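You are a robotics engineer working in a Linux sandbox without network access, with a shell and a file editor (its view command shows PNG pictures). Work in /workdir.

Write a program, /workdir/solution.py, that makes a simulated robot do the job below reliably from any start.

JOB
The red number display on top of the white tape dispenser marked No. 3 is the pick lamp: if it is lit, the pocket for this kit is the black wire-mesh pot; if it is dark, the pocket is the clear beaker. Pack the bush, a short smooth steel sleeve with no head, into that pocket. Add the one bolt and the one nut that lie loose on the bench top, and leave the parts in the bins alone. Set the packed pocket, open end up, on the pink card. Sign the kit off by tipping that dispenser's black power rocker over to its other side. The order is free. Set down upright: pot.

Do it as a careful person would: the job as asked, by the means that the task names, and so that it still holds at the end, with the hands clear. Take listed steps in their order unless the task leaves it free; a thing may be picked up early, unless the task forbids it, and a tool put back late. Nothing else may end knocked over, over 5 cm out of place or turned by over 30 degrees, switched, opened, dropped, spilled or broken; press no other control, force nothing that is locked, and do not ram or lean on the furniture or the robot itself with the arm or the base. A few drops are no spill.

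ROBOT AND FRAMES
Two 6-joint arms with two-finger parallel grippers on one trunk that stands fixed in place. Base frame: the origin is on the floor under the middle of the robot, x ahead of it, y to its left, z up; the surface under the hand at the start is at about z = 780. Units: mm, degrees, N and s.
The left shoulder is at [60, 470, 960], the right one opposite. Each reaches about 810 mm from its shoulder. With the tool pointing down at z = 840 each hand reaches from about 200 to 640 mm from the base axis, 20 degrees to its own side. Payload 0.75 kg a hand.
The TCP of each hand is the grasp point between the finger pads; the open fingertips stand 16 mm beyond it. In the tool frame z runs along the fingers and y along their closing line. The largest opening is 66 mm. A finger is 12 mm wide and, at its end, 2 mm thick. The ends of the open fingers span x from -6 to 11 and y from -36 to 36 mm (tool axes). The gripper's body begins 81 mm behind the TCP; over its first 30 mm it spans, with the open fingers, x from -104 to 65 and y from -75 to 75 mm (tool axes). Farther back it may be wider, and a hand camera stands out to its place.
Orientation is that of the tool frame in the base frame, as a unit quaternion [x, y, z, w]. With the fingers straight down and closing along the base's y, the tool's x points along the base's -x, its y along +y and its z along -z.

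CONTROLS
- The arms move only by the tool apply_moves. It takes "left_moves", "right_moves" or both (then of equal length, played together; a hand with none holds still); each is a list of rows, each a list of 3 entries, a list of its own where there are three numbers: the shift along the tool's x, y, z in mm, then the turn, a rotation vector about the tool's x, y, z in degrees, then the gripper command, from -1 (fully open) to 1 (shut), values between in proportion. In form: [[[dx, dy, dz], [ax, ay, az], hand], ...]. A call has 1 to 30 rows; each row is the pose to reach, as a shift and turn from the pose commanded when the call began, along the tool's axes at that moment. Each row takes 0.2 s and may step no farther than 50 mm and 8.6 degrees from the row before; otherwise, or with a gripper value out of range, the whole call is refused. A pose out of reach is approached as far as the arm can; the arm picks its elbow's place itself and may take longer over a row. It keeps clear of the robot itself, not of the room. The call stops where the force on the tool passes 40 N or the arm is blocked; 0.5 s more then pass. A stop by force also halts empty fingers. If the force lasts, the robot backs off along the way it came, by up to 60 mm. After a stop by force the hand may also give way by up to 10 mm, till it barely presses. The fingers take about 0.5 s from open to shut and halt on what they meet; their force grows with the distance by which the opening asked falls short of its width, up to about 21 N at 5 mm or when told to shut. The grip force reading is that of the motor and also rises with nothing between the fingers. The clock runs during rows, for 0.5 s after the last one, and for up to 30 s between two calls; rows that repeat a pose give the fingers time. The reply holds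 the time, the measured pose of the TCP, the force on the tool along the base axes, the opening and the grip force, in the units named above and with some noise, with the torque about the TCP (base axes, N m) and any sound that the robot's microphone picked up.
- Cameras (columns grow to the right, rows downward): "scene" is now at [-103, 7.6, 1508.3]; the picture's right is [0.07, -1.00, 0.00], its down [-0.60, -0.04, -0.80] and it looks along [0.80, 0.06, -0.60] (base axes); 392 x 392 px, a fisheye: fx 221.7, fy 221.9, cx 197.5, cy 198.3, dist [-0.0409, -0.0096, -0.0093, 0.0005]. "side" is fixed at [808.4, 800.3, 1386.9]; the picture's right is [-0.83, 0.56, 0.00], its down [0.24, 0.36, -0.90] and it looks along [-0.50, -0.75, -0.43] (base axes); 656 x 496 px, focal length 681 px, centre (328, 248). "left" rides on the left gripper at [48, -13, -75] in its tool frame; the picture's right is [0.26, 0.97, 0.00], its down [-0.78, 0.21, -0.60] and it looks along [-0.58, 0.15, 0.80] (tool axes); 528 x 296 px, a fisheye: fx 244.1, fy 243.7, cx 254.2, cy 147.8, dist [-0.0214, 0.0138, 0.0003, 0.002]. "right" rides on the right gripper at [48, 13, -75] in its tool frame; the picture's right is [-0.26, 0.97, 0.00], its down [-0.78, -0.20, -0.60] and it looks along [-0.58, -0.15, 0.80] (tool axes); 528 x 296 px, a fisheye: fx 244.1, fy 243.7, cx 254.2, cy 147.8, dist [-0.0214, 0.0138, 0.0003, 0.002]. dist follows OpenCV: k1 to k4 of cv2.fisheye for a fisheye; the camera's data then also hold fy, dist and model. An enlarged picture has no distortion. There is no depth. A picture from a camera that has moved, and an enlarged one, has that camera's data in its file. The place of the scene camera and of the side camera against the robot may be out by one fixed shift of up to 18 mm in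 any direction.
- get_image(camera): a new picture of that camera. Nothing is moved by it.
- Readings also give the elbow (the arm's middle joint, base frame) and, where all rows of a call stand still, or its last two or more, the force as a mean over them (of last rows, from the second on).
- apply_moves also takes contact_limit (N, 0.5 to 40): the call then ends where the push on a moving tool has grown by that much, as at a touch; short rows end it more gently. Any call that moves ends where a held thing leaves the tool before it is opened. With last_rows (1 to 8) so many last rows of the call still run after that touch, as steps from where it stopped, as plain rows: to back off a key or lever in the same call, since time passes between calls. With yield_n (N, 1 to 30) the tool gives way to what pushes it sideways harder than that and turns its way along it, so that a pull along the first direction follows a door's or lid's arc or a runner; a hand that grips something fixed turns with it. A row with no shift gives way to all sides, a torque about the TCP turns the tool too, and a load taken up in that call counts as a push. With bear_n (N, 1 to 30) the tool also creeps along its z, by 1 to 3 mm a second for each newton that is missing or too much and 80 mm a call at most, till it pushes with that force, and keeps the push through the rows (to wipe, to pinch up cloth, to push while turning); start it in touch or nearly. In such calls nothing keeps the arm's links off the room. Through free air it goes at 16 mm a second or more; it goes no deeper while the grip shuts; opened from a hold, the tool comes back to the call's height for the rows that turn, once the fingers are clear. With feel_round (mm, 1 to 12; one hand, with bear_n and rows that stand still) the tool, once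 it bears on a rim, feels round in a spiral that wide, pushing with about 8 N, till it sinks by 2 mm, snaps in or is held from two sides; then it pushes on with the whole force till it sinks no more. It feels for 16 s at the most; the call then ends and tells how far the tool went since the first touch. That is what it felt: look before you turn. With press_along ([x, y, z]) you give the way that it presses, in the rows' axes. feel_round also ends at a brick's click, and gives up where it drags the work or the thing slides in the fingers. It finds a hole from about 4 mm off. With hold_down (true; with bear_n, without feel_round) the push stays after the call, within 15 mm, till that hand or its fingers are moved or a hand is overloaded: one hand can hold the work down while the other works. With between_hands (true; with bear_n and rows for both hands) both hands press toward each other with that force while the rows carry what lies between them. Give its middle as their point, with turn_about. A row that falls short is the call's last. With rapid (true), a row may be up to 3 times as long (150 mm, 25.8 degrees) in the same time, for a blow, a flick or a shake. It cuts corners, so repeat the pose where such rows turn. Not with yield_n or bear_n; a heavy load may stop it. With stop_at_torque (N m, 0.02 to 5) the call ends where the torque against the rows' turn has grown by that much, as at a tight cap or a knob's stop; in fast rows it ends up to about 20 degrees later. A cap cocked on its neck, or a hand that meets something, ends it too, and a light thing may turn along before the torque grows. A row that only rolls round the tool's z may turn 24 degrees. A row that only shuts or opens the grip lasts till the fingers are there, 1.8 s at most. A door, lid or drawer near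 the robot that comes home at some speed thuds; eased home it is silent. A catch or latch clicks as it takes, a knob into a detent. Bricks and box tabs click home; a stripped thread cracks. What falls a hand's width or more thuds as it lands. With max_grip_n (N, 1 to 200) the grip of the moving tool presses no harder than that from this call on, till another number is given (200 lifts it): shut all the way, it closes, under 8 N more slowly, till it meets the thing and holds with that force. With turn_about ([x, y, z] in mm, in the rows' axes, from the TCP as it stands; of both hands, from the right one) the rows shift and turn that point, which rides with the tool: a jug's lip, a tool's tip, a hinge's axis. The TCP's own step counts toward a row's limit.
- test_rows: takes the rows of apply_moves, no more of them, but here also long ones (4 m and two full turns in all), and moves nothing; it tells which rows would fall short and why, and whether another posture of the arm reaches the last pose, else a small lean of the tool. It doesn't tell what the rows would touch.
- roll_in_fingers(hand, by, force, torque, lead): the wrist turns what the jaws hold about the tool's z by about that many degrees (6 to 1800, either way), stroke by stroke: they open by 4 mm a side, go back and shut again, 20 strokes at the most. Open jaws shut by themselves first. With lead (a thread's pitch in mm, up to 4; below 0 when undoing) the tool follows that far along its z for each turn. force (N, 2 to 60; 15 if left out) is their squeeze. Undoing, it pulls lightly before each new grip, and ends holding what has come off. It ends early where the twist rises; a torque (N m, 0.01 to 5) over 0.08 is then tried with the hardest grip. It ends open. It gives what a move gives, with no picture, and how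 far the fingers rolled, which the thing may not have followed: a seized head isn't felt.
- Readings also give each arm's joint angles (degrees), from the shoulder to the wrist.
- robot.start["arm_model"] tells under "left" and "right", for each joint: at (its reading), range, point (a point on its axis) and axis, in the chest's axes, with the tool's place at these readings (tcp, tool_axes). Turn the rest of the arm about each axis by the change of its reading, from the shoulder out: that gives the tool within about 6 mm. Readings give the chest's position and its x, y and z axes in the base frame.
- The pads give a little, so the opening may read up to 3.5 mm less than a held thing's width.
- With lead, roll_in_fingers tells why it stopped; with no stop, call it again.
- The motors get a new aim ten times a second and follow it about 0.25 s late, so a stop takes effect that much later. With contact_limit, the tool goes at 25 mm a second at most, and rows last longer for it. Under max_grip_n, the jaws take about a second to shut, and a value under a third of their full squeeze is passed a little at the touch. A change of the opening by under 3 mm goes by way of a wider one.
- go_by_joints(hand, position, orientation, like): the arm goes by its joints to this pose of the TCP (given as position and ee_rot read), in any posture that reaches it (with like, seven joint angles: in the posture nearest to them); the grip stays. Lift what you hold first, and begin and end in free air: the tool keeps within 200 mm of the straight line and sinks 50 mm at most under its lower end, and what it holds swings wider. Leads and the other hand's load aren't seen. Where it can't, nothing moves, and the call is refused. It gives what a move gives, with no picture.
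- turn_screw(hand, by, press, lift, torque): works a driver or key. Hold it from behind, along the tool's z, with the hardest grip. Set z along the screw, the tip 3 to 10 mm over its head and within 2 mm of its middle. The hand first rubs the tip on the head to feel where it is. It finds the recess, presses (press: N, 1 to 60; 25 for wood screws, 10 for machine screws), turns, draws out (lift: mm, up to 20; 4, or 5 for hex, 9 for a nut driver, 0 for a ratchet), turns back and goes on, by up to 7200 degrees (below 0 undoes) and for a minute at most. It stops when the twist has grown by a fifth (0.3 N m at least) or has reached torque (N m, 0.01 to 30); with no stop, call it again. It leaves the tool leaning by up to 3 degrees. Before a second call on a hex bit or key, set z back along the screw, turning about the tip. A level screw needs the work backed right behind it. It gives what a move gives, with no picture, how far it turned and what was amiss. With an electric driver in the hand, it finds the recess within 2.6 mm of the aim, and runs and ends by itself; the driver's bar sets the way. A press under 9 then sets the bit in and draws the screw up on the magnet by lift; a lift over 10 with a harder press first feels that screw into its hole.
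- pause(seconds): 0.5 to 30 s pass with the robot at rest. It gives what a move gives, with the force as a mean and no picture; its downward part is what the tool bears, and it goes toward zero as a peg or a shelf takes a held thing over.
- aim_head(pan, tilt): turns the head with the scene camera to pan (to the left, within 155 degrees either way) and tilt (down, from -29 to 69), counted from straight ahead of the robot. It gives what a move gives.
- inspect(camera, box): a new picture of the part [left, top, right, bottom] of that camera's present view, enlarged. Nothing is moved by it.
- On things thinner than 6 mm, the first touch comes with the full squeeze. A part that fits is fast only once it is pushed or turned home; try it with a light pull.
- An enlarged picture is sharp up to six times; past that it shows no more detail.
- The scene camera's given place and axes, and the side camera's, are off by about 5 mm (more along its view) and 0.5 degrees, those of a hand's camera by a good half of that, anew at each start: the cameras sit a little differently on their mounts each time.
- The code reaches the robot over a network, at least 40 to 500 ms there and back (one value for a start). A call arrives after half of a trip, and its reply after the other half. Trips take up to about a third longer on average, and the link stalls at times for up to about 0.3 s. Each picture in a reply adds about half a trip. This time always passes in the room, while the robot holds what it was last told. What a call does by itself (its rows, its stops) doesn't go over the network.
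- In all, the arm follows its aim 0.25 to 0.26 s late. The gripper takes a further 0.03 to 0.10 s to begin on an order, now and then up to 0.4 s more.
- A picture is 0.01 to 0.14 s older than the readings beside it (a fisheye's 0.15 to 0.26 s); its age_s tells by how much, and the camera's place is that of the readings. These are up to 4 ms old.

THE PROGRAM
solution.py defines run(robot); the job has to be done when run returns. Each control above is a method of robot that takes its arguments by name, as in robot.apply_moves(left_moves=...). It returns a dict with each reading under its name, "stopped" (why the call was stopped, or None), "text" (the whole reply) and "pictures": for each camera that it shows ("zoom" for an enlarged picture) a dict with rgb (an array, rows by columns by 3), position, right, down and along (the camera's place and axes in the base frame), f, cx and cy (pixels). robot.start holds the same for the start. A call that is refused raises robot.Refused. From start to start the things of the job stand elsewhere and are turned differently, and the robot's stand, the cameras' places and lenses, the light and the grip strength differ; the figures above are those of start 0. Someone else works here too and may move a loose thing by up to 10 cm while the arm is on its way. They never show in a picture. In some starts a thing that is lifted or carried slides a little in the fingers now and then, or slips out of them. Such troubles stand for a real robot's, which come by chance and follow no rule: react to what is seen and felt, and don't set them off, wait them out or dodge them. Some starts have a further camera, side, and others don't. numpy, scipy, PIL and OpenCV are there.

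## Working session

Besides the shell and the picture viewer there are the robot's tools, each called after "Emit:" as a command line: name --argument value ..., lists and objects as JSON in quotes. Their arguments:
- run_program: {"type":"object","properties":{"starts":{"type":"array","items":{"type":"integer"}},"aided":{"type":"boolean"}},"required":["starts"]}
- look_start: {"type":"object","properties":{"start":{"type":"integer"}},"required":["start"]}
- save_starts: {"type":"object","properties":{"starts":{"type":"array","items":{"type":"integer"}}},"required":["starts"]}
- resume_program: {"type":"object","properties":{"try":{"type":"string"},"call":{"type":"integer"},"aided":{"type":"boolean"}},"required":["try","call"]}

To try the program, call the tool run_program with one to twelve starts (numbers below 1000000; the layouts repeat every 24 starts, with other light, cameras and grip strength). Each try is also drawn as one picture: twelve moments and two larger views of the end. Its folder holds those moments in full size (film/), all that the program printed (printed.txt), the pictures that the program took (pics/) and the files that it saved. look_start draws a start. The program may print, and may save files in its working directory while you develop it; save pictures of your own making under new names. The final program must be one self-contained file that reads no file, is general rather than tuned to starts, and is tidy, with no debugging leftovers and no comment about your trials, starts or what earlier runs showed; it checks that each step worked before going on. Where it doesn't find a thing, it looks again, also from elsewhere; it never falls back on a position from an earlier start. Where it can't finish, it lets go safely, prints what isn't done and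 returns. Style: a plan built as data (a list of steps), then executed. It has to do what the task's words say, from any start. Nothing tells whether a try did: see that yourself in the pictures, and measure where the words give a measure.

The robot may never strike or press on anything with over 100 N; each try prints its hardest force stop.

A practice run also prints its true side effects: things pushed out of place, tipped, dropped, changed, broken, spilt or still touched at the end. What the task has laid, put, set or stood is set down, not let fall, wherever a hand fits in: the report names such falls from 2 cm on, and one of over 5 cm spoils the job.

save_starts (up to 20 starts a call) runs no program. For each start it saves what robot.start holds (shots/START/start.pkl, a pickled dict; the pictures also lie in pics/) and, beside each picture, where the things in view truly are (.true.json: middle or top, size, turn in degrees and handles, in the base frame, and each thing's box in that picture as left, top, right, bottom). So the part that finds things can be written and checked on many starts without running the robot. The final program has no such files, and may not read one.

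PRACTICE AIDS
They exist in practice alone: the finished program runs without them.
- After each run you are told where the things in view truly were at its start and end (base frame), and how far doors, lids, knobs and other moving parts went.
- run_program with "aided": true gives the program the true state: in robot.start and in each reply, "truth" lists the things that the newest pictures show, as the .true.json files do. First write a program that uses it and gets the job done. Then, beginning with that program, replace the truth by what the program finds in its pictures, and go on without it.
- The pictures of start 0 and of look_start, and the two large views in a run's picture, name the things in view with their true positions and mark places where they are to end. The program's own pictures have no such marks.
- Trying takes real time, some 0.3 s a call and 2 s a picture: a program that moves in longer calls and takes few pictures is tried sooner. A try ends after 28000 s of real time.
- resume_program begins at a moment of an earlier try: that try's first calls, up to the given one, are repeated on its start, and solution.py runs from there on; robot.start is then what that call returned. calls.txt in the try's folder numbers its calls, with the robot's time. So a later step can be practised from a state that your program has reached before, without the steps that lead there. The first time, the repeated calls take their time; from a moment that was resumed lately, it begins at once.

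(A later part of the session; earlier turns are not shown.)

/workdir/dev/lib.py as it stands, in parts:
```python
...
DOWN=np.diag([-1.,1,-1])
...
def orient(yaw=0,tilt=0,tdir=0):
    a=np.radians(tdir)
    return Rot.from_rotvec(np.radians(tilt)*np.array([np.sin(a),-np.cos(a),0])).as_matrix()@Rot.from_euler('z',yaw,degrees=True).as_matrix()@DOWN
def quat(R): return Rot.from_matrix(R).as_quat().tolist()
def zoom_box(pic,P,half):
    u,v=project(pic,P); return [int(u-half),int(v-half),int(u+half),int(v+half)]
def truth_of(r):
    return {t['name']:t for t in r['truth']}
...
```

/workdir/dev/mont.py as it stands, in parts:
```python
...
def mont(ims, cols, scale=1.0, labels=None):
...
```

View /workdir/view/a.png

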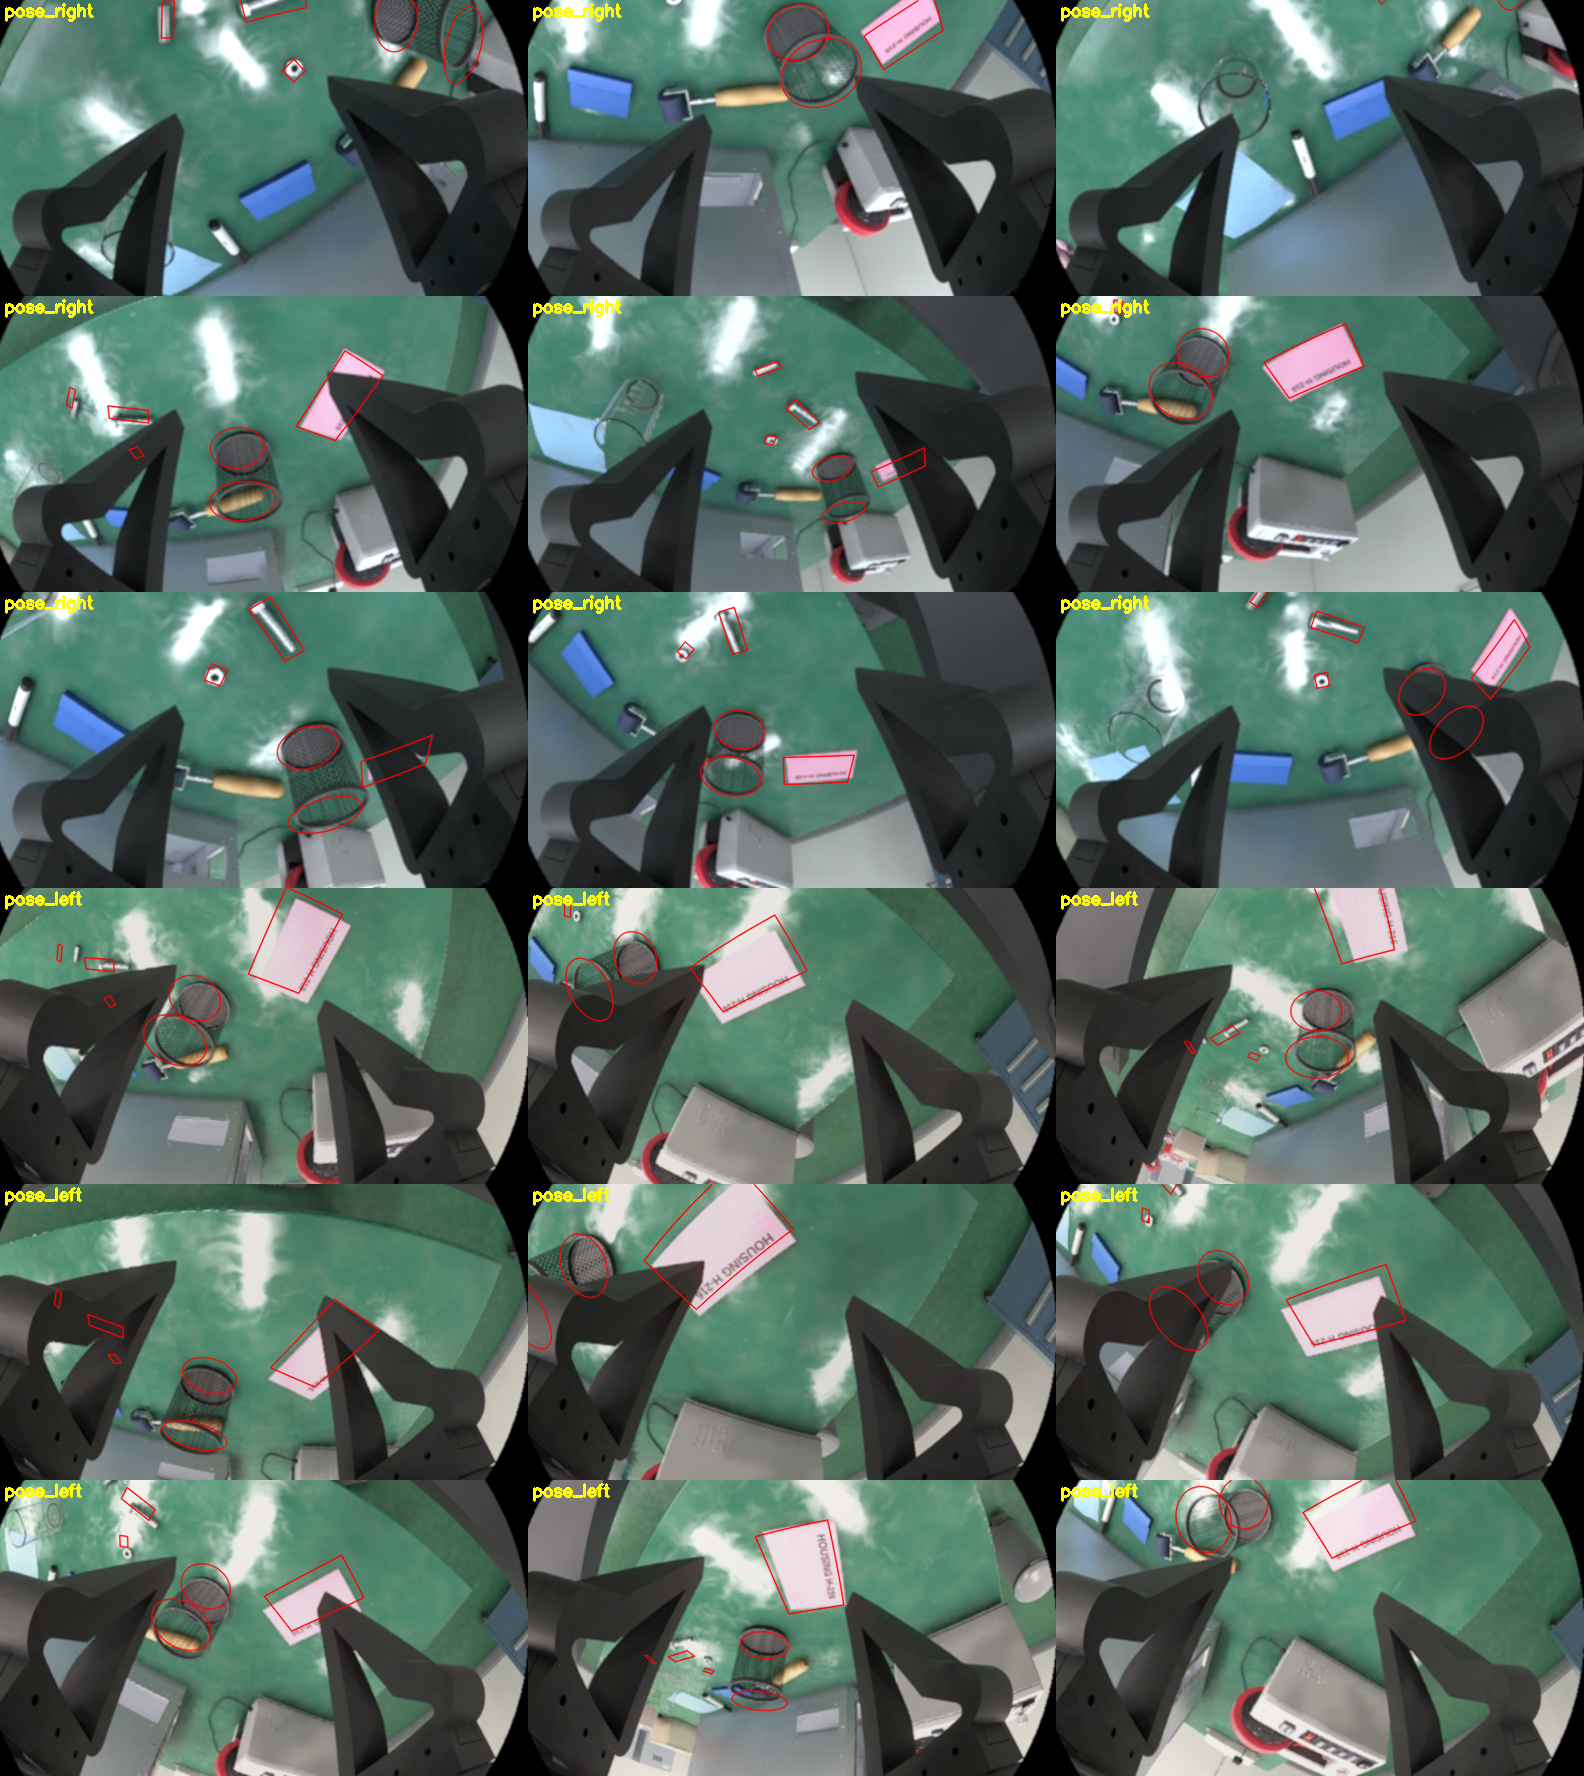

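```bash
cd /workdir; cat > dev/arm0.py <<'E'
LOG=[]
class Arm:
    def __init__(s,robot,side):
        s.robot,s.side=robot,side; s.grip=-1; s.take(robot.start); s.cp,s.cR=s.p.copy(),s.R.copy()
    def take(s,r):
        s.r=r; s.p=np.array(r[s.side+'_position']); s.R=Rot.from_quat(r[s.side+'_ee_rot']).as_matrix()
        s.F=np.array(r[s.side+'_ft_force']); s.w=r[s.side+'_opening']; return r
    def go(s,p,R):
        s.take(s.robot.go_by_joints(hand=s.side,position=list(map(float,p)),orientation=quat(R))); s.cp,s.cR=np.array(p,float),R
    def line(s,p,R=None,w=None,step=30,hold=0,**k):
        R=s.cR if R is None else R
        if w is not None: s.grip=float(np.clip(1-w/33.1,-1,1))
        d=s.cR.T@(np.array(p,float)-s.cp); a=Rot.from_matrix(s.cR.T@R).as_rotvec(degrees=True)
        n=int(min(30-hold,max(1,np.ceil(np.linalg.norm(d)/step),np.ceil(np.linalg.norm(a)/7))))
        rows=[[(d*i/n).tolist(),(a*i/n).tolist(),s.grip] for i in range(1,n+1)]
        r=s.take(s.robot.apply_moves(**{s.side+'_moves':rows+rows[-1:]*hold},**k))
        s.cp,s.cR=np.array(p,float),R
        if r['stopped']: s.cp=s.p.copy()
        return r
    def show(s,tag):
        print(tag,'t',s.r['time_s'],'p',s.p,'cmd',s.cp.round(1),'dR',Rot.from_matrix(s.R@s.cR.T).as_rotvec(degrees=True).round(1),'F',s.F,'w',s.w,s.r[s.side+'_gripper_force'],s.r['stopped'],{k:v for k,v in s.r.items() if not k.startswith(('left_','right_','chest','head','truth','text','pict','stopp','time','right joints','left joints'))})
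    def pic(s,tag,box=None):
        r=s.robot.get_image(camera=s.side) if box is None else s.robot.inspect(camera=s.side,box=box)
        r['state']=s.r; r['side']=s.side; LOG.append((tag,r)); return list(r['pictures'].values())[0]
E
cat dev/lib.py dev/arm0.py > solution.py; cat >> solution.py <<'E'
def run(robot):
    T=truth_of(robot.start)
    A=Arm(robot,'right'); B=Arm(robot,'left')
    robot.aim_head(pan=0,tilt=48)
    B.go([250,620,1165],DOWN); A.go([250,-620,1165],DOWN)
    sc=robot.get_image(camera='scene')['pictures']['scene']
    def sz(tag,P,h=33): LOG.append((tag,robot.inspect(camera='scene',box=zoom_box(sc,P,h))))
    pot=np.array(T['pen pot']['centre']); sw=np.array(T['third dispenser power switch']['centre'])
    sz('s_pot',pot); sz('s_sw',sw-[0,70,0])
    # switch close-ups
    B.go([400,350,1150],DOWN)
    R=orient(0,40,0)
    for d in (140,90,50,25):
        p=sw+[0,-8,0]-R[:,2]*16+[0,0,d]
        (B.go if d==140 else B.line)(p,R); B.show('sw'); B.pic(f'sw{d}'); B.pic(f'swz{d}',[150,20,400,270])
    B.line(B.cp,w=0,hold=3); B.pic('swc'); B.pic('swcz',[150,20,400,270])
    B.line(B.cp+[-60,0,120],w=66); B.go([250,620,1165],DOWN)
    A.go([330,-250,1100],DOWN)
    for name in ('steel spacer','nut','bolt'):
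        t=T[name]; c=np.array(t['centre']); yaw=(t['yaw']-30+90)%180-90+30
        R=orient(yaw)
        A.go([c[0],c[1],930],R); A.line(A.cp,w=40); A.pic(name+'930')
        A.line([c[0],c[1],825],R); A.show('hover'); A.pic(name+'825'); A.pic(name+'825z',[150,20,400,270])
        A.line([c[0],c[1],785],R,step=3,contact_limit=4); A.show('touch'); A.pic(name+'touch')
        A.take(robot.pause(seconds=0.6)); A.show('pause')
        A.line(A.cp+[0,0,2],R); A.show('up2'); A.pic(name+'up')
        A.line(A.cp,w=0,hold=3); A.show('shut'); A.pic(name+'shut')
        A.line(A.cp+[0,0,140]); A.show('lift'); A.pic(name+'lift'); print(truth_of(A.r).get(name))
        Rp=orient(40)
        A.line([pot[0],pot[1],935],Rp); A.show('over'); A.pic(name+'over')
        A.line([pot[0],pot[1],900],Rp); A.show('over'); A.pic(name+'over2'); sz('s_over',pot+[0,0,50])
        A.line([pot[0],pot[1],852],Rp,step=5,contact_limit=5); A.show('in'); A.pic(name+'in'); sz('s_in',pot+[0,0,30]); print(truth_of(LOG[-1][1]).get(name),truth_of(LOG[-1][1]).get('pen pot'))
        A.line(A.cp,w=A.w+6,hold=3); A.show('rel'); A.pic(name+'rel'); sz('s_rel',pot+[0,0,30]); print(truth_of(LOG[-1][1]).get(name),truth_of(LOG[-1][1]).get('pen pot'))
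        A.line(A.cp+[0,0,100],step=15); A.line(A.cp,w=66); A.pic(name+'out')
    pickle.dump(LOG,open('log.pkl','wb'))
E
```

```text
(no output)
```

Emit:
run_program --starts '[3]' --aided true

```text
start 3: the program ran to its end; ended at 121 s after 112 calls; force stops 1, the hardest at 46 N; side effects: none; picture: runs/005_start3/film.png
truly, at the start (base frame, mm): steel spacer middle [341.0, -287.0, 785.0], turned -40.0 degrees; pen pot middle [478.0, -71.0, 829.0], turned -95.0 degrees; bolt middle [384.0, -206.0, 789.0], turned 71.0 degrees; nut middle [454.0, -223.0, 784.0], turned 11.0 degrees; index card middle [413.0, 81.0, 781.0], turned -30.0 degrees; third dispenser power switch middle [648.0, 279.0, 939.0], turned to 7.0 degrees (shut -7.0, open 7.0); third dispenser mode switch middle [648.0, 142.0, 939.0], turned to -7.0 degrees (shut -7.0, open 7.0)
truly, at the end (base frame, mm): steel spacer middle [473.0, -230.0, 795.0], turned 9.0 degrees; pen pot middle [476.0, -228.0, 835.0], turned -124.0 degrees; bolt middle [384.0, -206.0, 789.0], turned 71.0 degrees; nut middle [456.0, -222.0, 784.0], turned 12.0 degrees; index card middle [413.0, 81.0, 781.0], turned -30.0 degrees; third dispenser power switch middle [648.0, 279.0, 939.0], turned to 7.0 degrees (shut -7.0, open 7.0); pressure roller middle [582.0, -137.0, 793.0], turned -78.0 degrees; pressure roller wheel middle [599.0, -215.0, 797.0], turned to 1.3 degrees (shut 0.0, open 360.0); third dispenser mode switch middle [648.0, 142.0, 939.0], turned to -7.0 degrees (shut -7.0, open 7.0); third dispenser reel hub middle [700.0, 118.0, 910.0], turned to 0.0 degrees (shut 0.0, open 360.0); tape roll middle [707.0, 118.0, 909.0], turned 180.0 degrees; third dispenser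 long length key middle [648.0, 197.0, 936.0], slid to -0.0 (shut 0.0, open 2.0); plastic tape applicator middle [595.0, -330.0, 785.0], turned -104.0 degrees; third dispenser short length key middle [648.0, 216.0, 936.0], slid to -0.0 (shut 0.0, open 2.0); third dispenser tab length key middle [648.0, 235.0, 936.0], slid to -0.0 (shut 0.0, open 2.0); third tape dispenser middle [690.0, 202.0, 857.0], turned 180.0 degrees
truly, parts that move: third dispenser power switch turns from -7 (shut) to 7 (open) degrees: 7 at the start, 7 to 7 on the way, 7 at the end; third dispenser mode switch turns from -7 (shut) to 7 (open) degrees: -7 at the start, -7 to -7 on the way, -7 at the end; third dispenser feed key slides from 0 (shut) to 2 (open) mm: -0 at the start, -0 to -0 on the way, -0 at the end; third dispenser tab length key slides from 0 (shut) to 2 (open) mm: -0 at the start, -0 to -0 on the way, -0 at the end; third dispenser short length key slides from 0 (shut) to 2 (open) mm: -0 at the start, -0 to -0 on the way, -0 at the end; third dispenser long length key slides from 0 (shut) to 2 (open) mm: -0 at the start, -0 to -0 on the way, -0 at the end; third dispenser roller knob turns from -70 (shut) to 70 (open) degrees: 70 at the start, 70 to 70 on the way, 70 at the end; third dispenser reel hub turns from 0 (shut) to 360 (open) degrees: 0 at the start, 0 to 0 on the way, 0 at the end
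: [80.0, 80.0, 98.0], 'yaw': -124.0, 'tilt': 0, 'foot_top_z': [788.0, 886.0]}
hover t 98.5 p [ 382.5 -206.   824.8] cmd [ 384. -206.  825.] dR [-0.3  0.2  0. ] F [0.9 2.4 6. ] w 39.2 0.1 None {'stops so far': '1, the hardest at 46 N'}
touch t 101.1 p [ 384.5 -205.1  815.5] cmd [ 384.5 -205.1  815.5] dR [-0.1 -0.3 -0.1] F [-1.6 -2.6 -0.8] w 39.2 0.2 stopped in row 6 (right hand): the force on the tool changed by as much as was asked; the commanded pose now lies on the row's line, as far along as the tool got {'stops so far': '1, the hardest at 46 N'}
pause t 102.7 p [ 384.5 -205.   815.6] cmd [ 384.5 -205.1  815.5] dR [-0.1 -0.3 -0.1] F [-1.7 -1.8 -1.7] w 39.2 0.1 None {'stops so far': '1, the hardest at 46 N'}
up2 t 103.7 p [ 384.  -205.4  815.7] cmd [ 384.5 -205.1  817.5] dR [-0.2 -0.1 -0.1] F [-0.4 -0.2 -2. ] w 39.2 0.1 None {'stops so far': '1, the hardest at 46 N'}
shut t 105.7 p [ 384.  -205.1  815.8] cmd [ 384.5 -205.1  817.5] dR [-0.1 -0.1  0. ] F [-0.5  1.4 -2.5] w 0.0 23.0 None {'stops so far': '1, the hardest at 46 N'}
lift t 107.7 p [ 381.8 -207.2  943.3] cmd [ 384.5 -205.1  957.5] dR [-1.   1.  -0.1] F [ 1.1  0.6 -8.2] w 0.0 23.8 None {'stops so far': '1, the hardest at 46 N'}
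{'name': 'bolt', 'centre': [384.0, -206.0, 789.0], 'size': [58.0, 20.0, 17.0], 'yaw': 71.0, 'tilt': 0, 'foot_top_z': [780.0, 797.0]}
over t 110.1 p [478.2 -72.2 939.1] cmd [478. -71. 935.] dR [ 0.2 -0.4  0.2] F [-19.2 -18.9  -5.1] w 0.0 22.9 None {'stops so far': '1, the hardest at 46 N'}
over t 111.6 p [477.1 -73.1 886.2] cmd [478. -71. 900.] dR [-1.2  1.  -0.1] F [22.9 20.8  2.9] w 0.0 22.8 None {'stops so far': '1, the hardest at 46 N'}
in t 114.9 p [477.8 -72.  847.4] cmd [478. -71. 852.] dR [-0.5  0.3 -0. ] F [14.9 15.   2.1] w 0.0 23.6 None {'stops so far': '1, the hardest at 46 N'}
{'name': 'bolt', 'centre': [384.0, -206.0, 789.0], 'size': [58.0, 20.0, 17.0], 'yaw': 71.0, 'tilt': 0, 'foot_top_z': [780.0, 797.0]} {'name': 'pen pot', 'centre': [476.0, -228.0, 835.0], 'size': [80.0, 80.0, 98.0], 'yaw': -124.0, 'tilt': 11, 'foot_top_z': [778.0, 893.0]}
rel t 117.0 p [476.9 -72.6 843.6] cmd [478. -71. 852.] dR [-0.7  0.5 -0. ] F [16.9 15.7  1.6] w 6.3 0.0 None {'stops so far': '1, the hardest at 46 N'}
{'name': 'bolt', 'centre': [384.0, -206.0, 789.0], 'size': [58.0, 20.0, 17.0], 'yaw': 71.0, 'tilt': 0, 'foot_top_z': [780.0, 797.0]} {'name': 'pen pot', 'centre': [476.0, -228.0, 835.0], 'size': [80.0, 80.0, 98.0], 'yaw': -124.0, 'tilt': 11, 'foot_top_z': [778.0, 893.0]}
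```

```bash
cd /workdir; sed -e "s/{'stops so far.*//" -e "s/stopped in row \([0-9]*\).*/STOP \1/" -e "s/'size': \[[^]]*\], //g" runs/005_start3/printed.txt | head -32 | cut -c1-220; cat > dev/showlog.py <<'E'
import sys,re; sys.path.insert(0,'dev')
from lib import *; from mont import mont
L=pickle.load(open(sys.argv[1]+'/log.pkl','rb'))
ims=[];lb=[]
for t,r in L:
    if re.search(sys.argv[2],t): ims.append(list(r['pictures'].values())[0]['rgb'][...,::-1]); lb.append(t)
cv2.imwrite(sys.argv[5] if len(sys.argv)>5 else 'view/a.png',mont(ims,int(sys.argv[3]),float(sys.argv[4]),lb))
E
python3 dev/showlog.py runs/005_start3 'sw[zc]|s_sw|s_pot' 3 1; python3 dev/showlog.py runs/005_start3 'spacer|nut|s_in|s_rel' 4 0.85 view/b.png
```

```text
sw t 12.0 p [ 635.7  273.1 1080.1] cmd [ 637.7  271.  1091.3] dR [0.6 1.8 0.1] F [-22.1  10.7  -9.6] w 66.1 0.1 None {}
sw t 13.8 p [ 638.9  272.  1030.3] cmd [ 637.7  271.  1041.3] dR [0.4 1.5 0.2] F [12.  -4.5  6. ] w 66.1 0.1 None {}
sw t 15.6 p [638.  271.9 998.2] cmd [ 637.7  271.  1001.3] dR [0.2 0.8 0.2] F [ 4.1 -1.7  6.3] w 66.1 0.0 None {}
sw t 17.1 p [637.7 272.4 973.2] cmd [637.7 271.  976.3] dR [0.2 0.8 0.2] F [ 3.8 -1.7  7.9] w 66.1 0.0 None {}
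hover t 31.1 p [ 340.7 -286.6  825.6] cmd [ 341. -287.  825.] dR [-0.2  0.2  0.1] F [2.4 0.7 5.7] w 40.2 0.0 None {}
touch t 34.9 p [ 340.9 -286.4  796.1] cmd [ 340.9 -286.4  796.1] dR [-0.1  0.   0.2] F [-2.7 -2.2  0.1] w 40.2 0.1 STOP 12
pause t 36.5 p [ 340.9 -286.2  796.2] cmd [ 340.9 -286.4  796.1] dR [-0.1  0.1  0.2] F [-2.5 -1.7 -0.9] w 40.2 0.1 None {}
up2 t 37.4 p [ 340.3 -287.   796. ] cmd [ 340.9 -286.4  798.1] dR [-0.2  0.3  0.2] F [-0.7  0.  -2.3] w 40.2 0.1 None {}
shut t 39.5 p [ 340.6 -287.1  796.2] cmd [ 340.9 -286.4  798.1] dR [-0.3  0.2  0.1] F [-0.7 -0.9  0.1] w 8.7 32.9 None {}
lift t 41.5 p [ 338.5 -288.1  928.1] cmd [ 340.9 -286.4  938.1] dR [-1.1  1.4  0.2] F [ 0.9  0.  -9.3] w 8.6 33.3 None {}
{'name': 'steel spacer', 'centre': [338.0, -288.0, 918.0], 'yaw': -43.0, 'tilt': 2, 'foot_top_z': [912.0, 924.0]}
over t 44.9 p [477.7 -72.2 934.5] cmd [478. -71. 935.] dR [-0.2 -0.1 -0.3] F [-17.3 -17.   -3.4] w 8.6 32.8 None {}
over t 46.3 p [476.9 -72.7 881.3] cmd [478. -71. 900.] dR [-1.6  1.3 -0.1] F [23.3 21.7  1.6] w 8.6 32.8 None {}
in t 49.6 p [477.3 -72.2 842. ] cmd [478. -71. 852.] dR [-1.   0.7 -0. ] F [16.  14.6  1.1] w 8.6 33.0 None {}
{'name': 'steel spacer', 'centre': [477.0, -73.0, 831.0], 'yaw': 37.0, 'tilt': 1, 'foot_top_z': [825.0, 837.0]} {'name': 'pen pot', 'centre': [478.0, -71.0, 829.0], 'yaw': -95.0, 'tilt': 0, 'foot_top_z': [780.0, 878.0]}
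rel t 51.8 p [477.2 -72.1 842. ] cmd [478. -71. 852.] dR [-1.   0.6 -0. ] F [14.6 14.   1.7] w 11.1 0.1 None {}
{'name': 'steel spacer', 'centre': [478.0, -75.0, 789.0], 'yaw': 37.0, 'tilt': 31, 'foot_top_z': [782.0, 796.0]} {'name': 'pen pot', 'centre': [478.0, -72.0, 829.0], 'yaw': -95.0, 'tilt': 1, 'foot_top_z': [780.0, 879.0]}
hover t 71.3 p [ 460.8 -221.4  851.2] cmd [ 454. -223.  825.] dR [ 0.9 -2.  -0.1] F [ 7.2  2.  38.5] w 13.4 0.0 None {}
touch t 73.1 p [ 462.4 -220.6  852.2] cmd [ 462.4 -220.6  852.2] dR [ 1.2 -2.5 -0.2] F [-4.4 -2.9  1.2] w 13.7 0.2 STOP 3
pause t 74.7 p [ 462.5 -220.6  852.3] cmd [ 462.4 -220.6  852.2] dR [ 1.2 -2.5 -0.2] F [-3.7 -1.7 -0.6] w 13.8 0.0 None 
up2 t 75.6 p [ 462.3 -220.7  852.4] cmd [ 462.4 -220.6  854.2] dR [ 1.2 -2.4 -0.1] F [-4.5 -3.8 -2. ] w 14.4 0.1 None 
shut t 77.6 p [ 461.7 -220.3  852.4] cmd [ 462.4 -220.6  854.2] dR [ 1.4 -2.3 -0.1] F [ 0.8  2.1 -0.2] w 0.3 25.4 None 
lift t 79.6 p [ 455.3 -224.5  977.4] cmd [ 462.4 -220.6  994.2] dR [ 0.4 -0.9 -0.1] F [ 0.7  1.3 -8.1] w 0.3 26.0 None 
{'name': 'nut', 'centre': [455.0, -222.0, 784.0], 'yaw': 12.0, 'tilt': 0, 'foot_top_z': [780.0, 788.0]}
over t 82.0 p [474.8 -73.7 941.7] cmd [478. -71. 935.] dR [ 1.3 -2.8 -0.5] F [-22.8 -22.8  -7.1] w 0.3 25.4 None 
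over t 83.4 p [476.9 -71.6 912.5] cmd [478. -71. 900.] dR [ 1.4 -3.  -0.3] F [3.  2.7 5.1] w 0.3 25.5 None 
in t 86.8 p [479.3 -69.1 864.3] cmd [478. -71. 852.] dR [ 1.5 -3.1 -0.2] F [1.6 3.  6.3] w 0.3 26.0 None 
{'name': 'nut', 'centre': [455.0, -222.0, 784.0], 'yaw': 12.0, 'tilt': 0, 'foot_top_z': [780.0, 788.0]} {'name': 'pen pot', 'centre': [456.0, -222.0, 837.0], 'yaw': -124.0, 'tilt': 0, 'foot_top_z': [788.0, 886.0]}
rel t 89.2 p [479.2 -69.8 861.4] cmd [478. -71. 852.] dR [ 1.5 -3.  -0.2] F [3.6 4.7 5.5] w 5.8 0.0 None 
{'name': 'nut', 'centre': [455.0, -222.0, 784.0], 'yaw': 12.0, 'tilt': 0, 'foot_top_z': [780.0, 788.0]} {'name': 'pen pot', 'centre': [456.0, -222.0, 837.0], 'yaw': -124.0, 'tilt': 0, 'foot_top_z': [788.0, 886.0]}
hover t 98.5 p [ 382.5 -206.   824.8] cmd [ 384. -206.  825.] dR [-0.3  0.2  0. ] F [0.9 2.4 6. ] w 39.2 0.1 None 
touch t 101.1 p [ 384.5 -205.1  815.5] cmd [ 384.5 -205.1  815.5] dR [-0.1 -0.3 -0.1] F [-1.6 -2.6 -0.8] w 39.2 0.2 STOP 6
```

View /workdir/view/a.png

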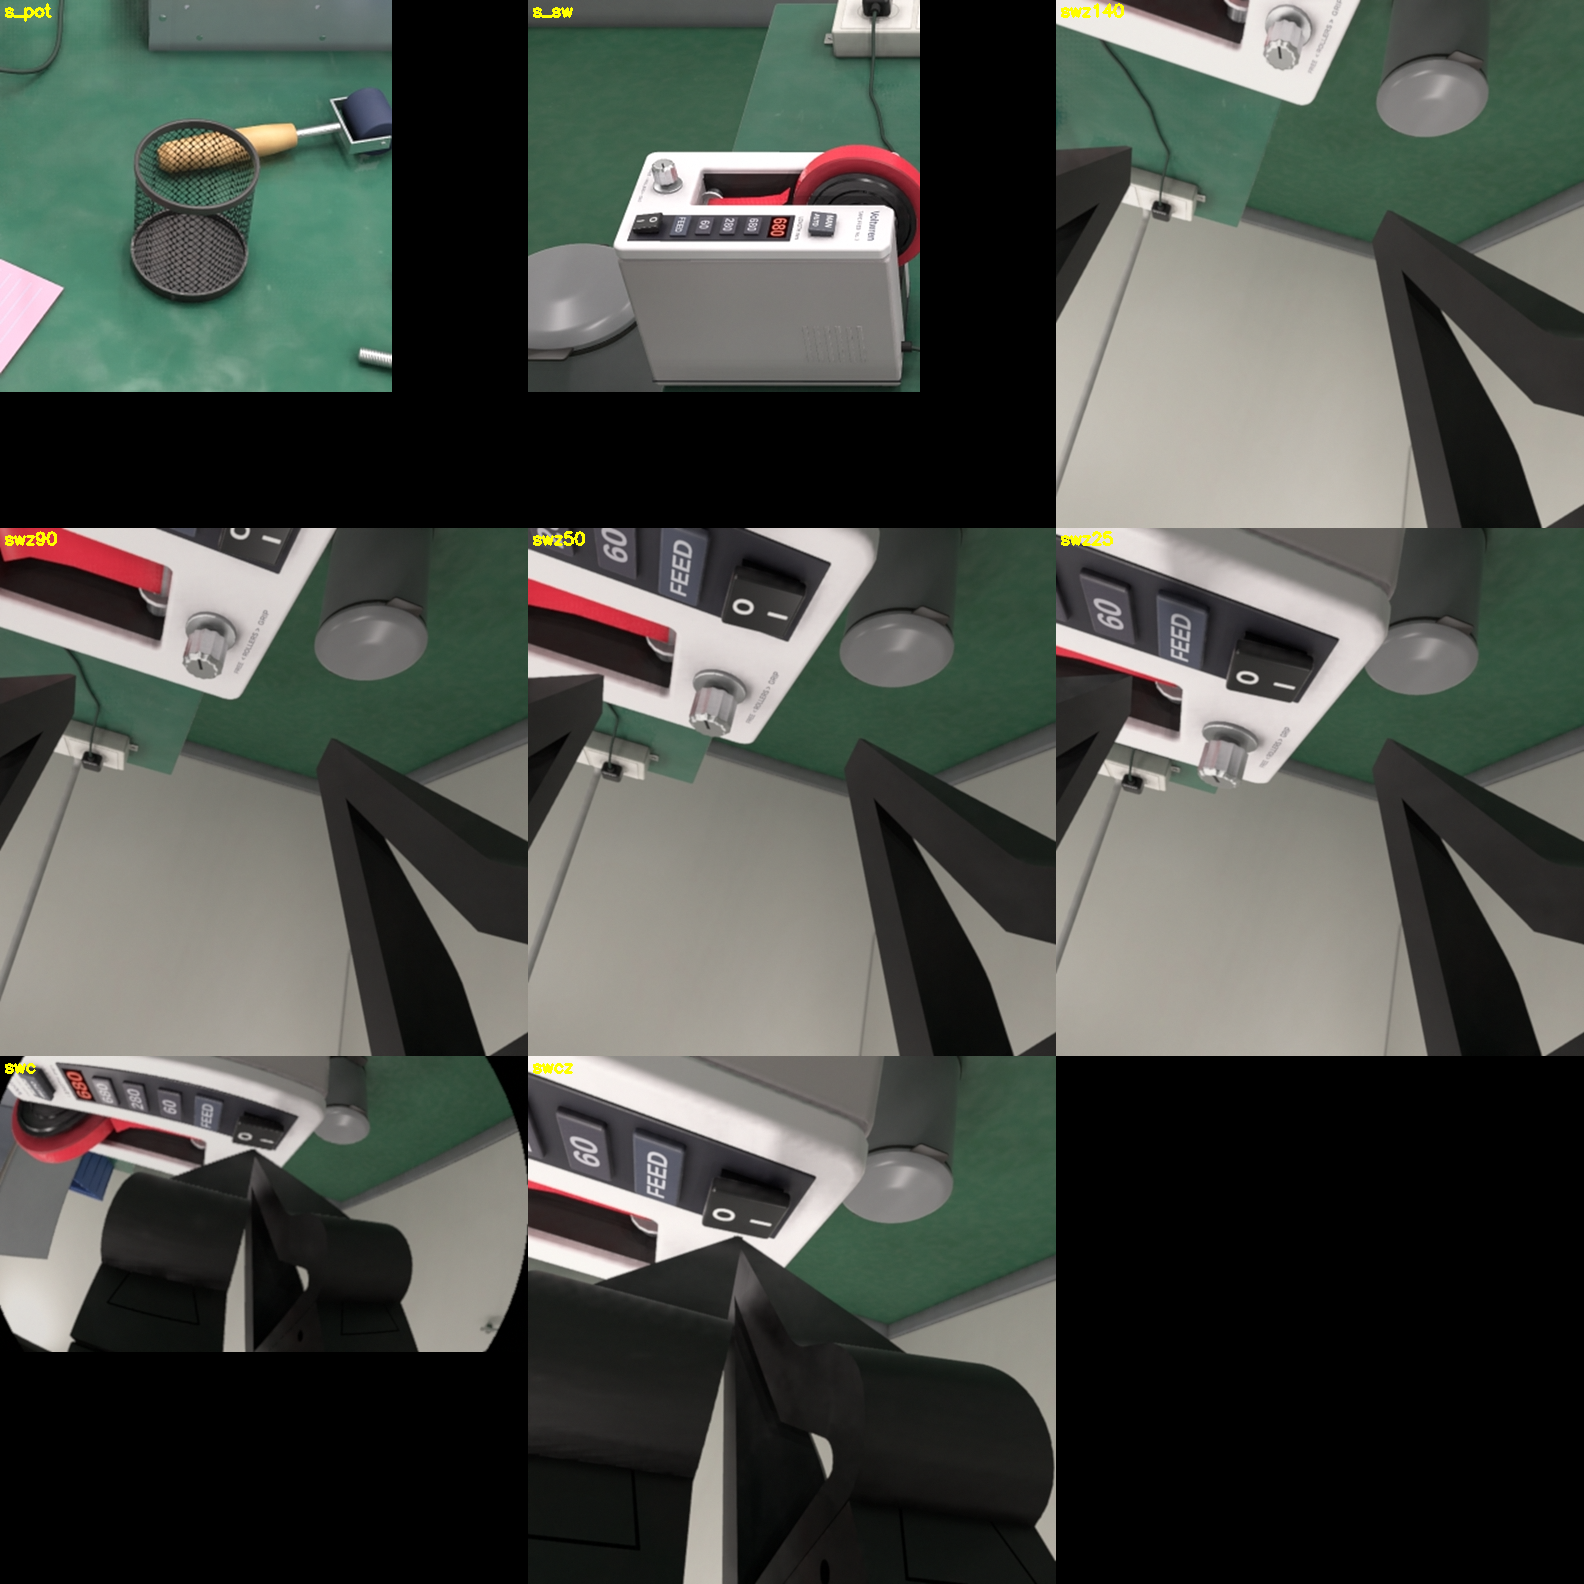

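View /workdir/view/b.png

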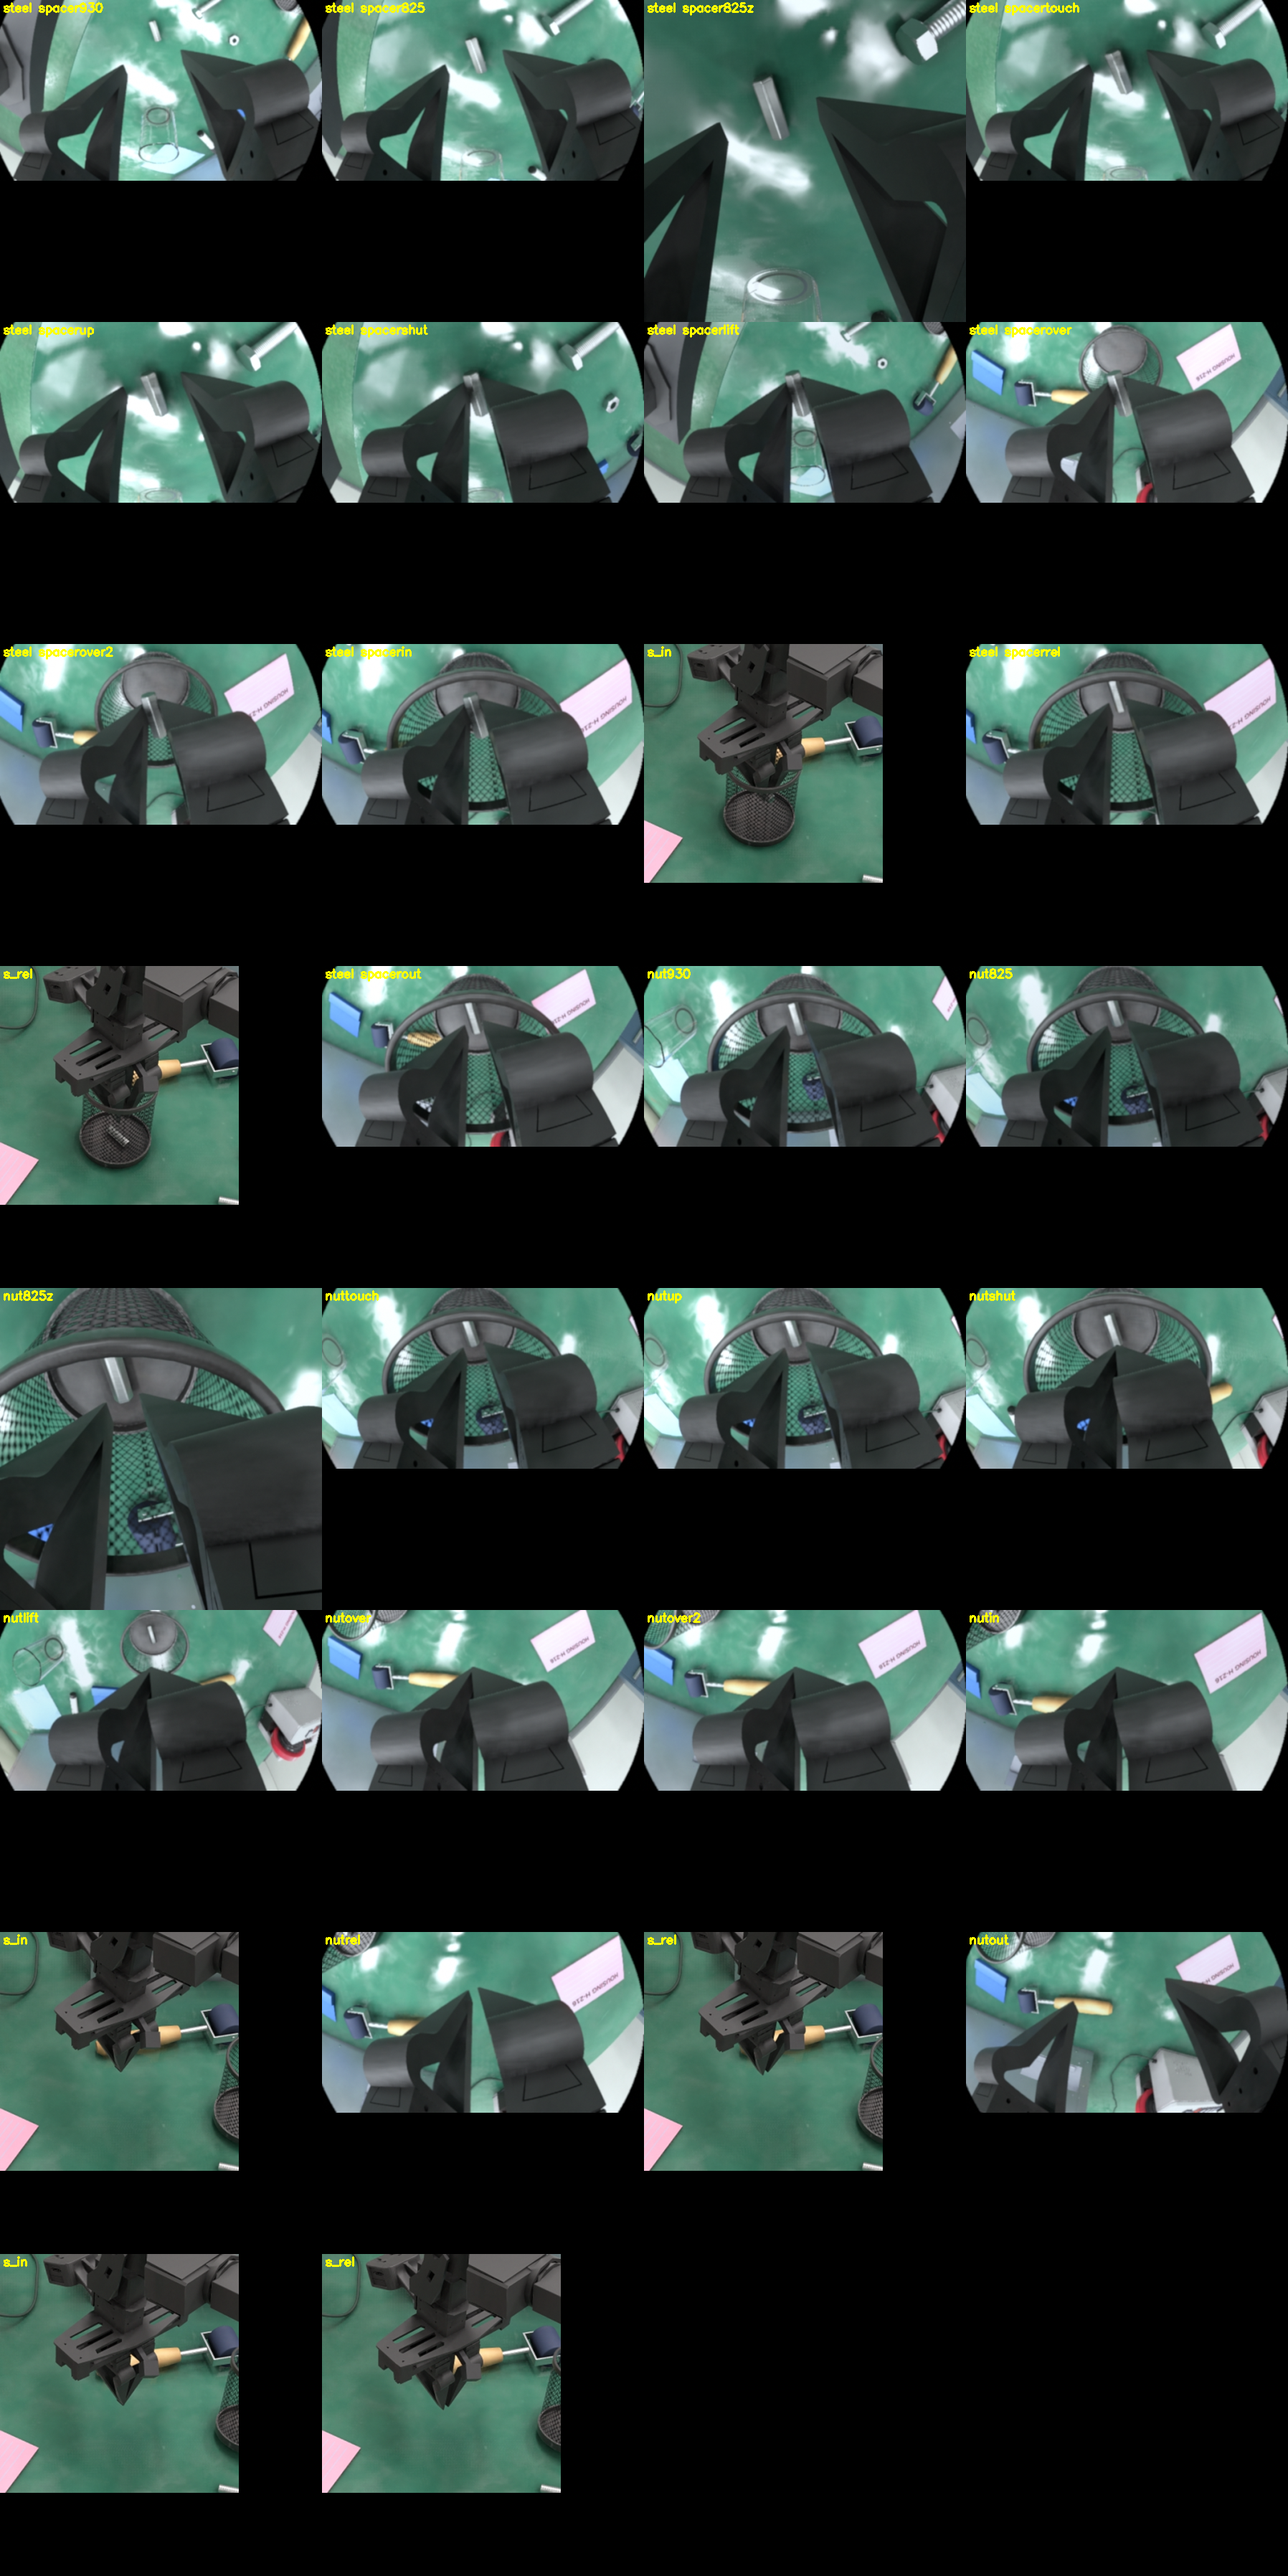

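```bash
cd /workdir; cat >> dev/lib.py <<'E'
class Kin:
    def __init__(s,start,side):
        m=start['arm_model'][side]; k=[0,1,3,4,5,6]; s.k=k
        C=np.array(start['chest axes']).T; c=np.array(start['chest position'])
        s.at=np.array(m['at'])[k]; s.range=np.array(m['range'])[k]
        s.point=np.array(m['point'])[k]@C.T+c; a=np.array(m['axis'])[k]@C.T; s.axis=a/np.linalg.norm(a,axis=1,keepdims=True)
        s.tcp=C@m['tcp']+c; s.R=C@Rot.from_matrix(np.array(m['tool_axes']).T).as_matrix()
    def fk(s,q,jac=False):
        R=np.eye(3); t=np.zeros(3); ax=[];pt=[]
        for a,p,d in zip(s.axis,s.point,np.radians(q-s.at)):
            ax.append(R@a); pt.append(R@p+t)
            Q=cv2.Rodrigues(a*d)[0]; t=t+R@(p-Q@p); R=R@Q
        p=R@s.tcp+t
        if not jac: return p,R@s.R
        ax=np.array(ax); return p,R@s.R,np.vstack([np.cross(ax,p-np.array(pt)).T*np.pi/180,ax.T])
    def ik(s,p,R,q):
        q=np.array(q,float)
        for _ in range(30):
            p0,R0,J=s.fk(q,True); e=np.r_[p-p0,Rot.from_matrix(R@R0.T).as_rotvec(degrees=True)]
            if np.abs(e).max()<1e-3: break
            q+=np.clip(np.linalg.solve(J,e),-15,15)
        return q
E
cat > /tmp/a.py <<'E'
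import sys; sys.path.insert(0,'dev')
from lib import *
np.set_printoptions(precision=2,suppress=True,linewidth=200)
for st in (9,3,11):
  L=pickle.load(open(f'runs/004_start{st}/log.pkl','rb'))
  for side in('right','left'):
    K=Kin(L[0][1],side); prev=None; D=[];S=[];E=[];Q=[]
    for t,r in L:
        if t=='pose_'+side:
            s=r['state']; q=np.array(s[side+'_joint angles'])[K.k]; p,R=K.fk(q)
            E.append(np.r_[p-s[side+'_position'],(Rot.from_matrix(R)*Rot.from_quat(s[side+'_ee_rot']).inv()).as_rotvec(degrees=True)])
            qc=K.ik(np.array(r['cmd'][0]),r['cmd'][1],q)
            qm=K.ik(np.array(s[side+'_position']),Rot.from_quat(s[side+'_ee_rot']).as_matrix(),q)
            if prev is not None: D.append(qc-qm); S.append(q-prev); Q.append(q)
            prev=q
    D=np.array(D);S=np.array(S)
    print(st,side,'fk err',np.std(E,0),np.mean(E,0))
    print('  +',np.array([D[S[:,j]>2,j].mean() for j in range(6)]),np.array([D[S[:,j]>2,j].std() for j in range(6)]))
    print('  -',np.array([D[S[:,j]<-2,j].mean() for j in range(6)]),np.array([D[S[:,j]<-2,j].std() for j in range(6)]))
    if st==9 and side=='right': print(np.c_[Q,S,D][:14])
E
python3 /tmp/a.py
```

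```text
9 right fk err [0.15 0.26 0.22 0.06 0.06 0.06] [ 0.08 -0.08  0.05 -0.02 -0.   -0.01]
  + [ 0.14 -0.38 -0.    0.09  0.18  0.17] [0.07 0.16 0.16 0.19 0.16 0.15]
  - [-0.13 -1.72 -0.61 -0.06 -0.29 -0.11] [0.13 0.29 0.2  0.16 0.16 0.25]
[[ 37.7   16.2   81.7    5.8   65.2    1.8   11.2   14.9  -35.5   -4.6   17.1  -36.8    0.09  -0.28  -0.87   0.12   0.31  -0.08]
 [  8.5   -1.9  102.6   11.1   70.9   22.   -29.2  -18.1   20.9    5.3    5.7   20.2   -0.11  -1.5   -0.29   0.1    0.41   0.27]
 [ 60.8   19.4   79.6   -0.6   73.7   51.2   52.3   21.3  -23.   -11.7    2.8   29.2    0.26  -0.46  -0.48  -0.38  -0.05   0.14]
 [ 29.4  -26.4  128.6    5.8   68.3  -17.2  -31.4  -45.8   49.     6.4   -5.4  -68.4    0.23  -1.15   0.09  -0.26  -0.38   0.51]
 [ 59.7   30.8   52.    -1.1   85.3   11.3   30.3   57.2  -76.6   -6.9   17.    28.5    0.17  -0.41  -0.72  -0.05   0.12  -0.06]
 [ 33.5   10.4  104.1    4.4   58.   -20.6  -26.2  -20.4   52.1    5.5  -27.3  -31.9   -0.28  -2.19   0.37   0.18  -0.39  -0.47]
 [ 45.6    1.5   97.7    1.3   76.3  -27.6   12.1   -8.9   -6.4   -3.1   18.3   -7.     0.19  -1.89  -0.55  -0.21   0.    -0.17]
 [ 32.6    1.5  102.9    3.    69.6   17.6  -13.     0.     5.2    1.7   -6.7   45.2   -0.16  -0.99   0.07   0.2   -0.26   0.05]
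 [ 20.7    3.7  100.6   10.5   63.5   28.1  -11.9    2.2   -2.3    7.5   -6.1   10.5   -0.19  -0.38  -0.43   0.1   -0.46   0.16]
 [ 25.1    4.3   92.6    3.4   77.8   38.8    4.4    0.6   -8.    -7.1   14.3   10.7    0.07  -0.02  -0.95   0.05   0.46   0.1 ]
 [ 48.4   -0.4  101.1    0.3   79.9   45.2   23.3   -4.7    8.5   -3.1    2.1    6.4    0.09  -1.72   0.04  -0.06   0.16   0.02]
 [ 29.    -2.4  120.4    3.1   58.4  -10.6  -19.4   -2.    19.3    2.8  -21.5  -55.8   -0.07  -1.54   0.03   0.03  -0.15  -0.12]
 [ 25.9    1.8   93.9    1.    83.3    9.    -3.1    4.2  -26.5   -2.1   24.9   19.6   -0.06  -0.19  -0.65  -0.08   0.06   0.24]
 [ 53.4   34.1   58.4    0.3   79.1  -21.8   27.5   32.3  -35.5   -0.7   -4.2  -30.8    0.16  -0.76  -0.12  -0.09  -0.67  -0.2 ]]
9 left fk err [0.26 0.24 0.34 0.06 0.05 0.06] [ 0.02 -0.09  0.03 -0.01  0.03 -0.02]
  + [ 0.12 -0.41 -0.12  0.23  0.09  0.2 ] [0.04 0.23 0.13 0.06 0.2  0.13]
  - [-0.17 -2.25 -0.62 -0.17 -0.2  -0.29] [0.06 0.28 0.26 0.   0.19 0.13]
3 right fk err [0.24 0.22 0.28 0.05 0.06 0.05] [-0.2   0.18 -0.06  0.01  0.01 -0.02]
  + [ 0.13 -0.29 -0.03  0.17  0.07  0.17] [0.05 0.12 0.11 0.14 0.16 0.11]
  - [-0.13 -1.9  -0.58 -0.08 -0.26 -0.22] [0.08 0.3  0.17 0.11 0.16 0.15]
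3 left fk err [0.26 0.2  0.35 0.07 0.06 0.06] [-0.12  0.25 -0.16  0.03  0.01  0.01]
  + [ 0.12 -0.26 -0.06  0.16  0.32  0.21] [0.08 0.2  0.19 0.17 0.29 0.09]
  - [-0.13 -2.19 -0.91 -0.01 -0.13 -0.2 ] [0.05 0.24 0.4  0.   0.22 0.19]
11 right fk err [0.2  0.14 0.35 0.06 0.05 0.06] [-0.05 -0.17 -0.07  0.01  0.   -0.02]
  + [ 0.13 -0.28 -0.01  0.23  0.12  0.2 ] [0.08 0.17 0.1  0.23 0.16 0.15]
  - [-0.14 -1.85 -0.64 -0.06 -0.21 -0.16] [0.1  0.23 0.21 0.1  0.15 0.24]
11 left fk err [0.23 0.16 0.38 0.06 0.05 0.05] [-0.13 -0.17 -0.04 -0.01  0.   -0.02]
  + [ 0.13 -0.34 -0.05 -0.01  0.1   0.32] [0.06 0.18 0.14 0.19 0.28 0.1 ]
  - [-0.05 -2.34 -0.72 -0.1  -0.17 -0.14] [0.06 0.26 0.35 0.21 0.14 0.16]
```

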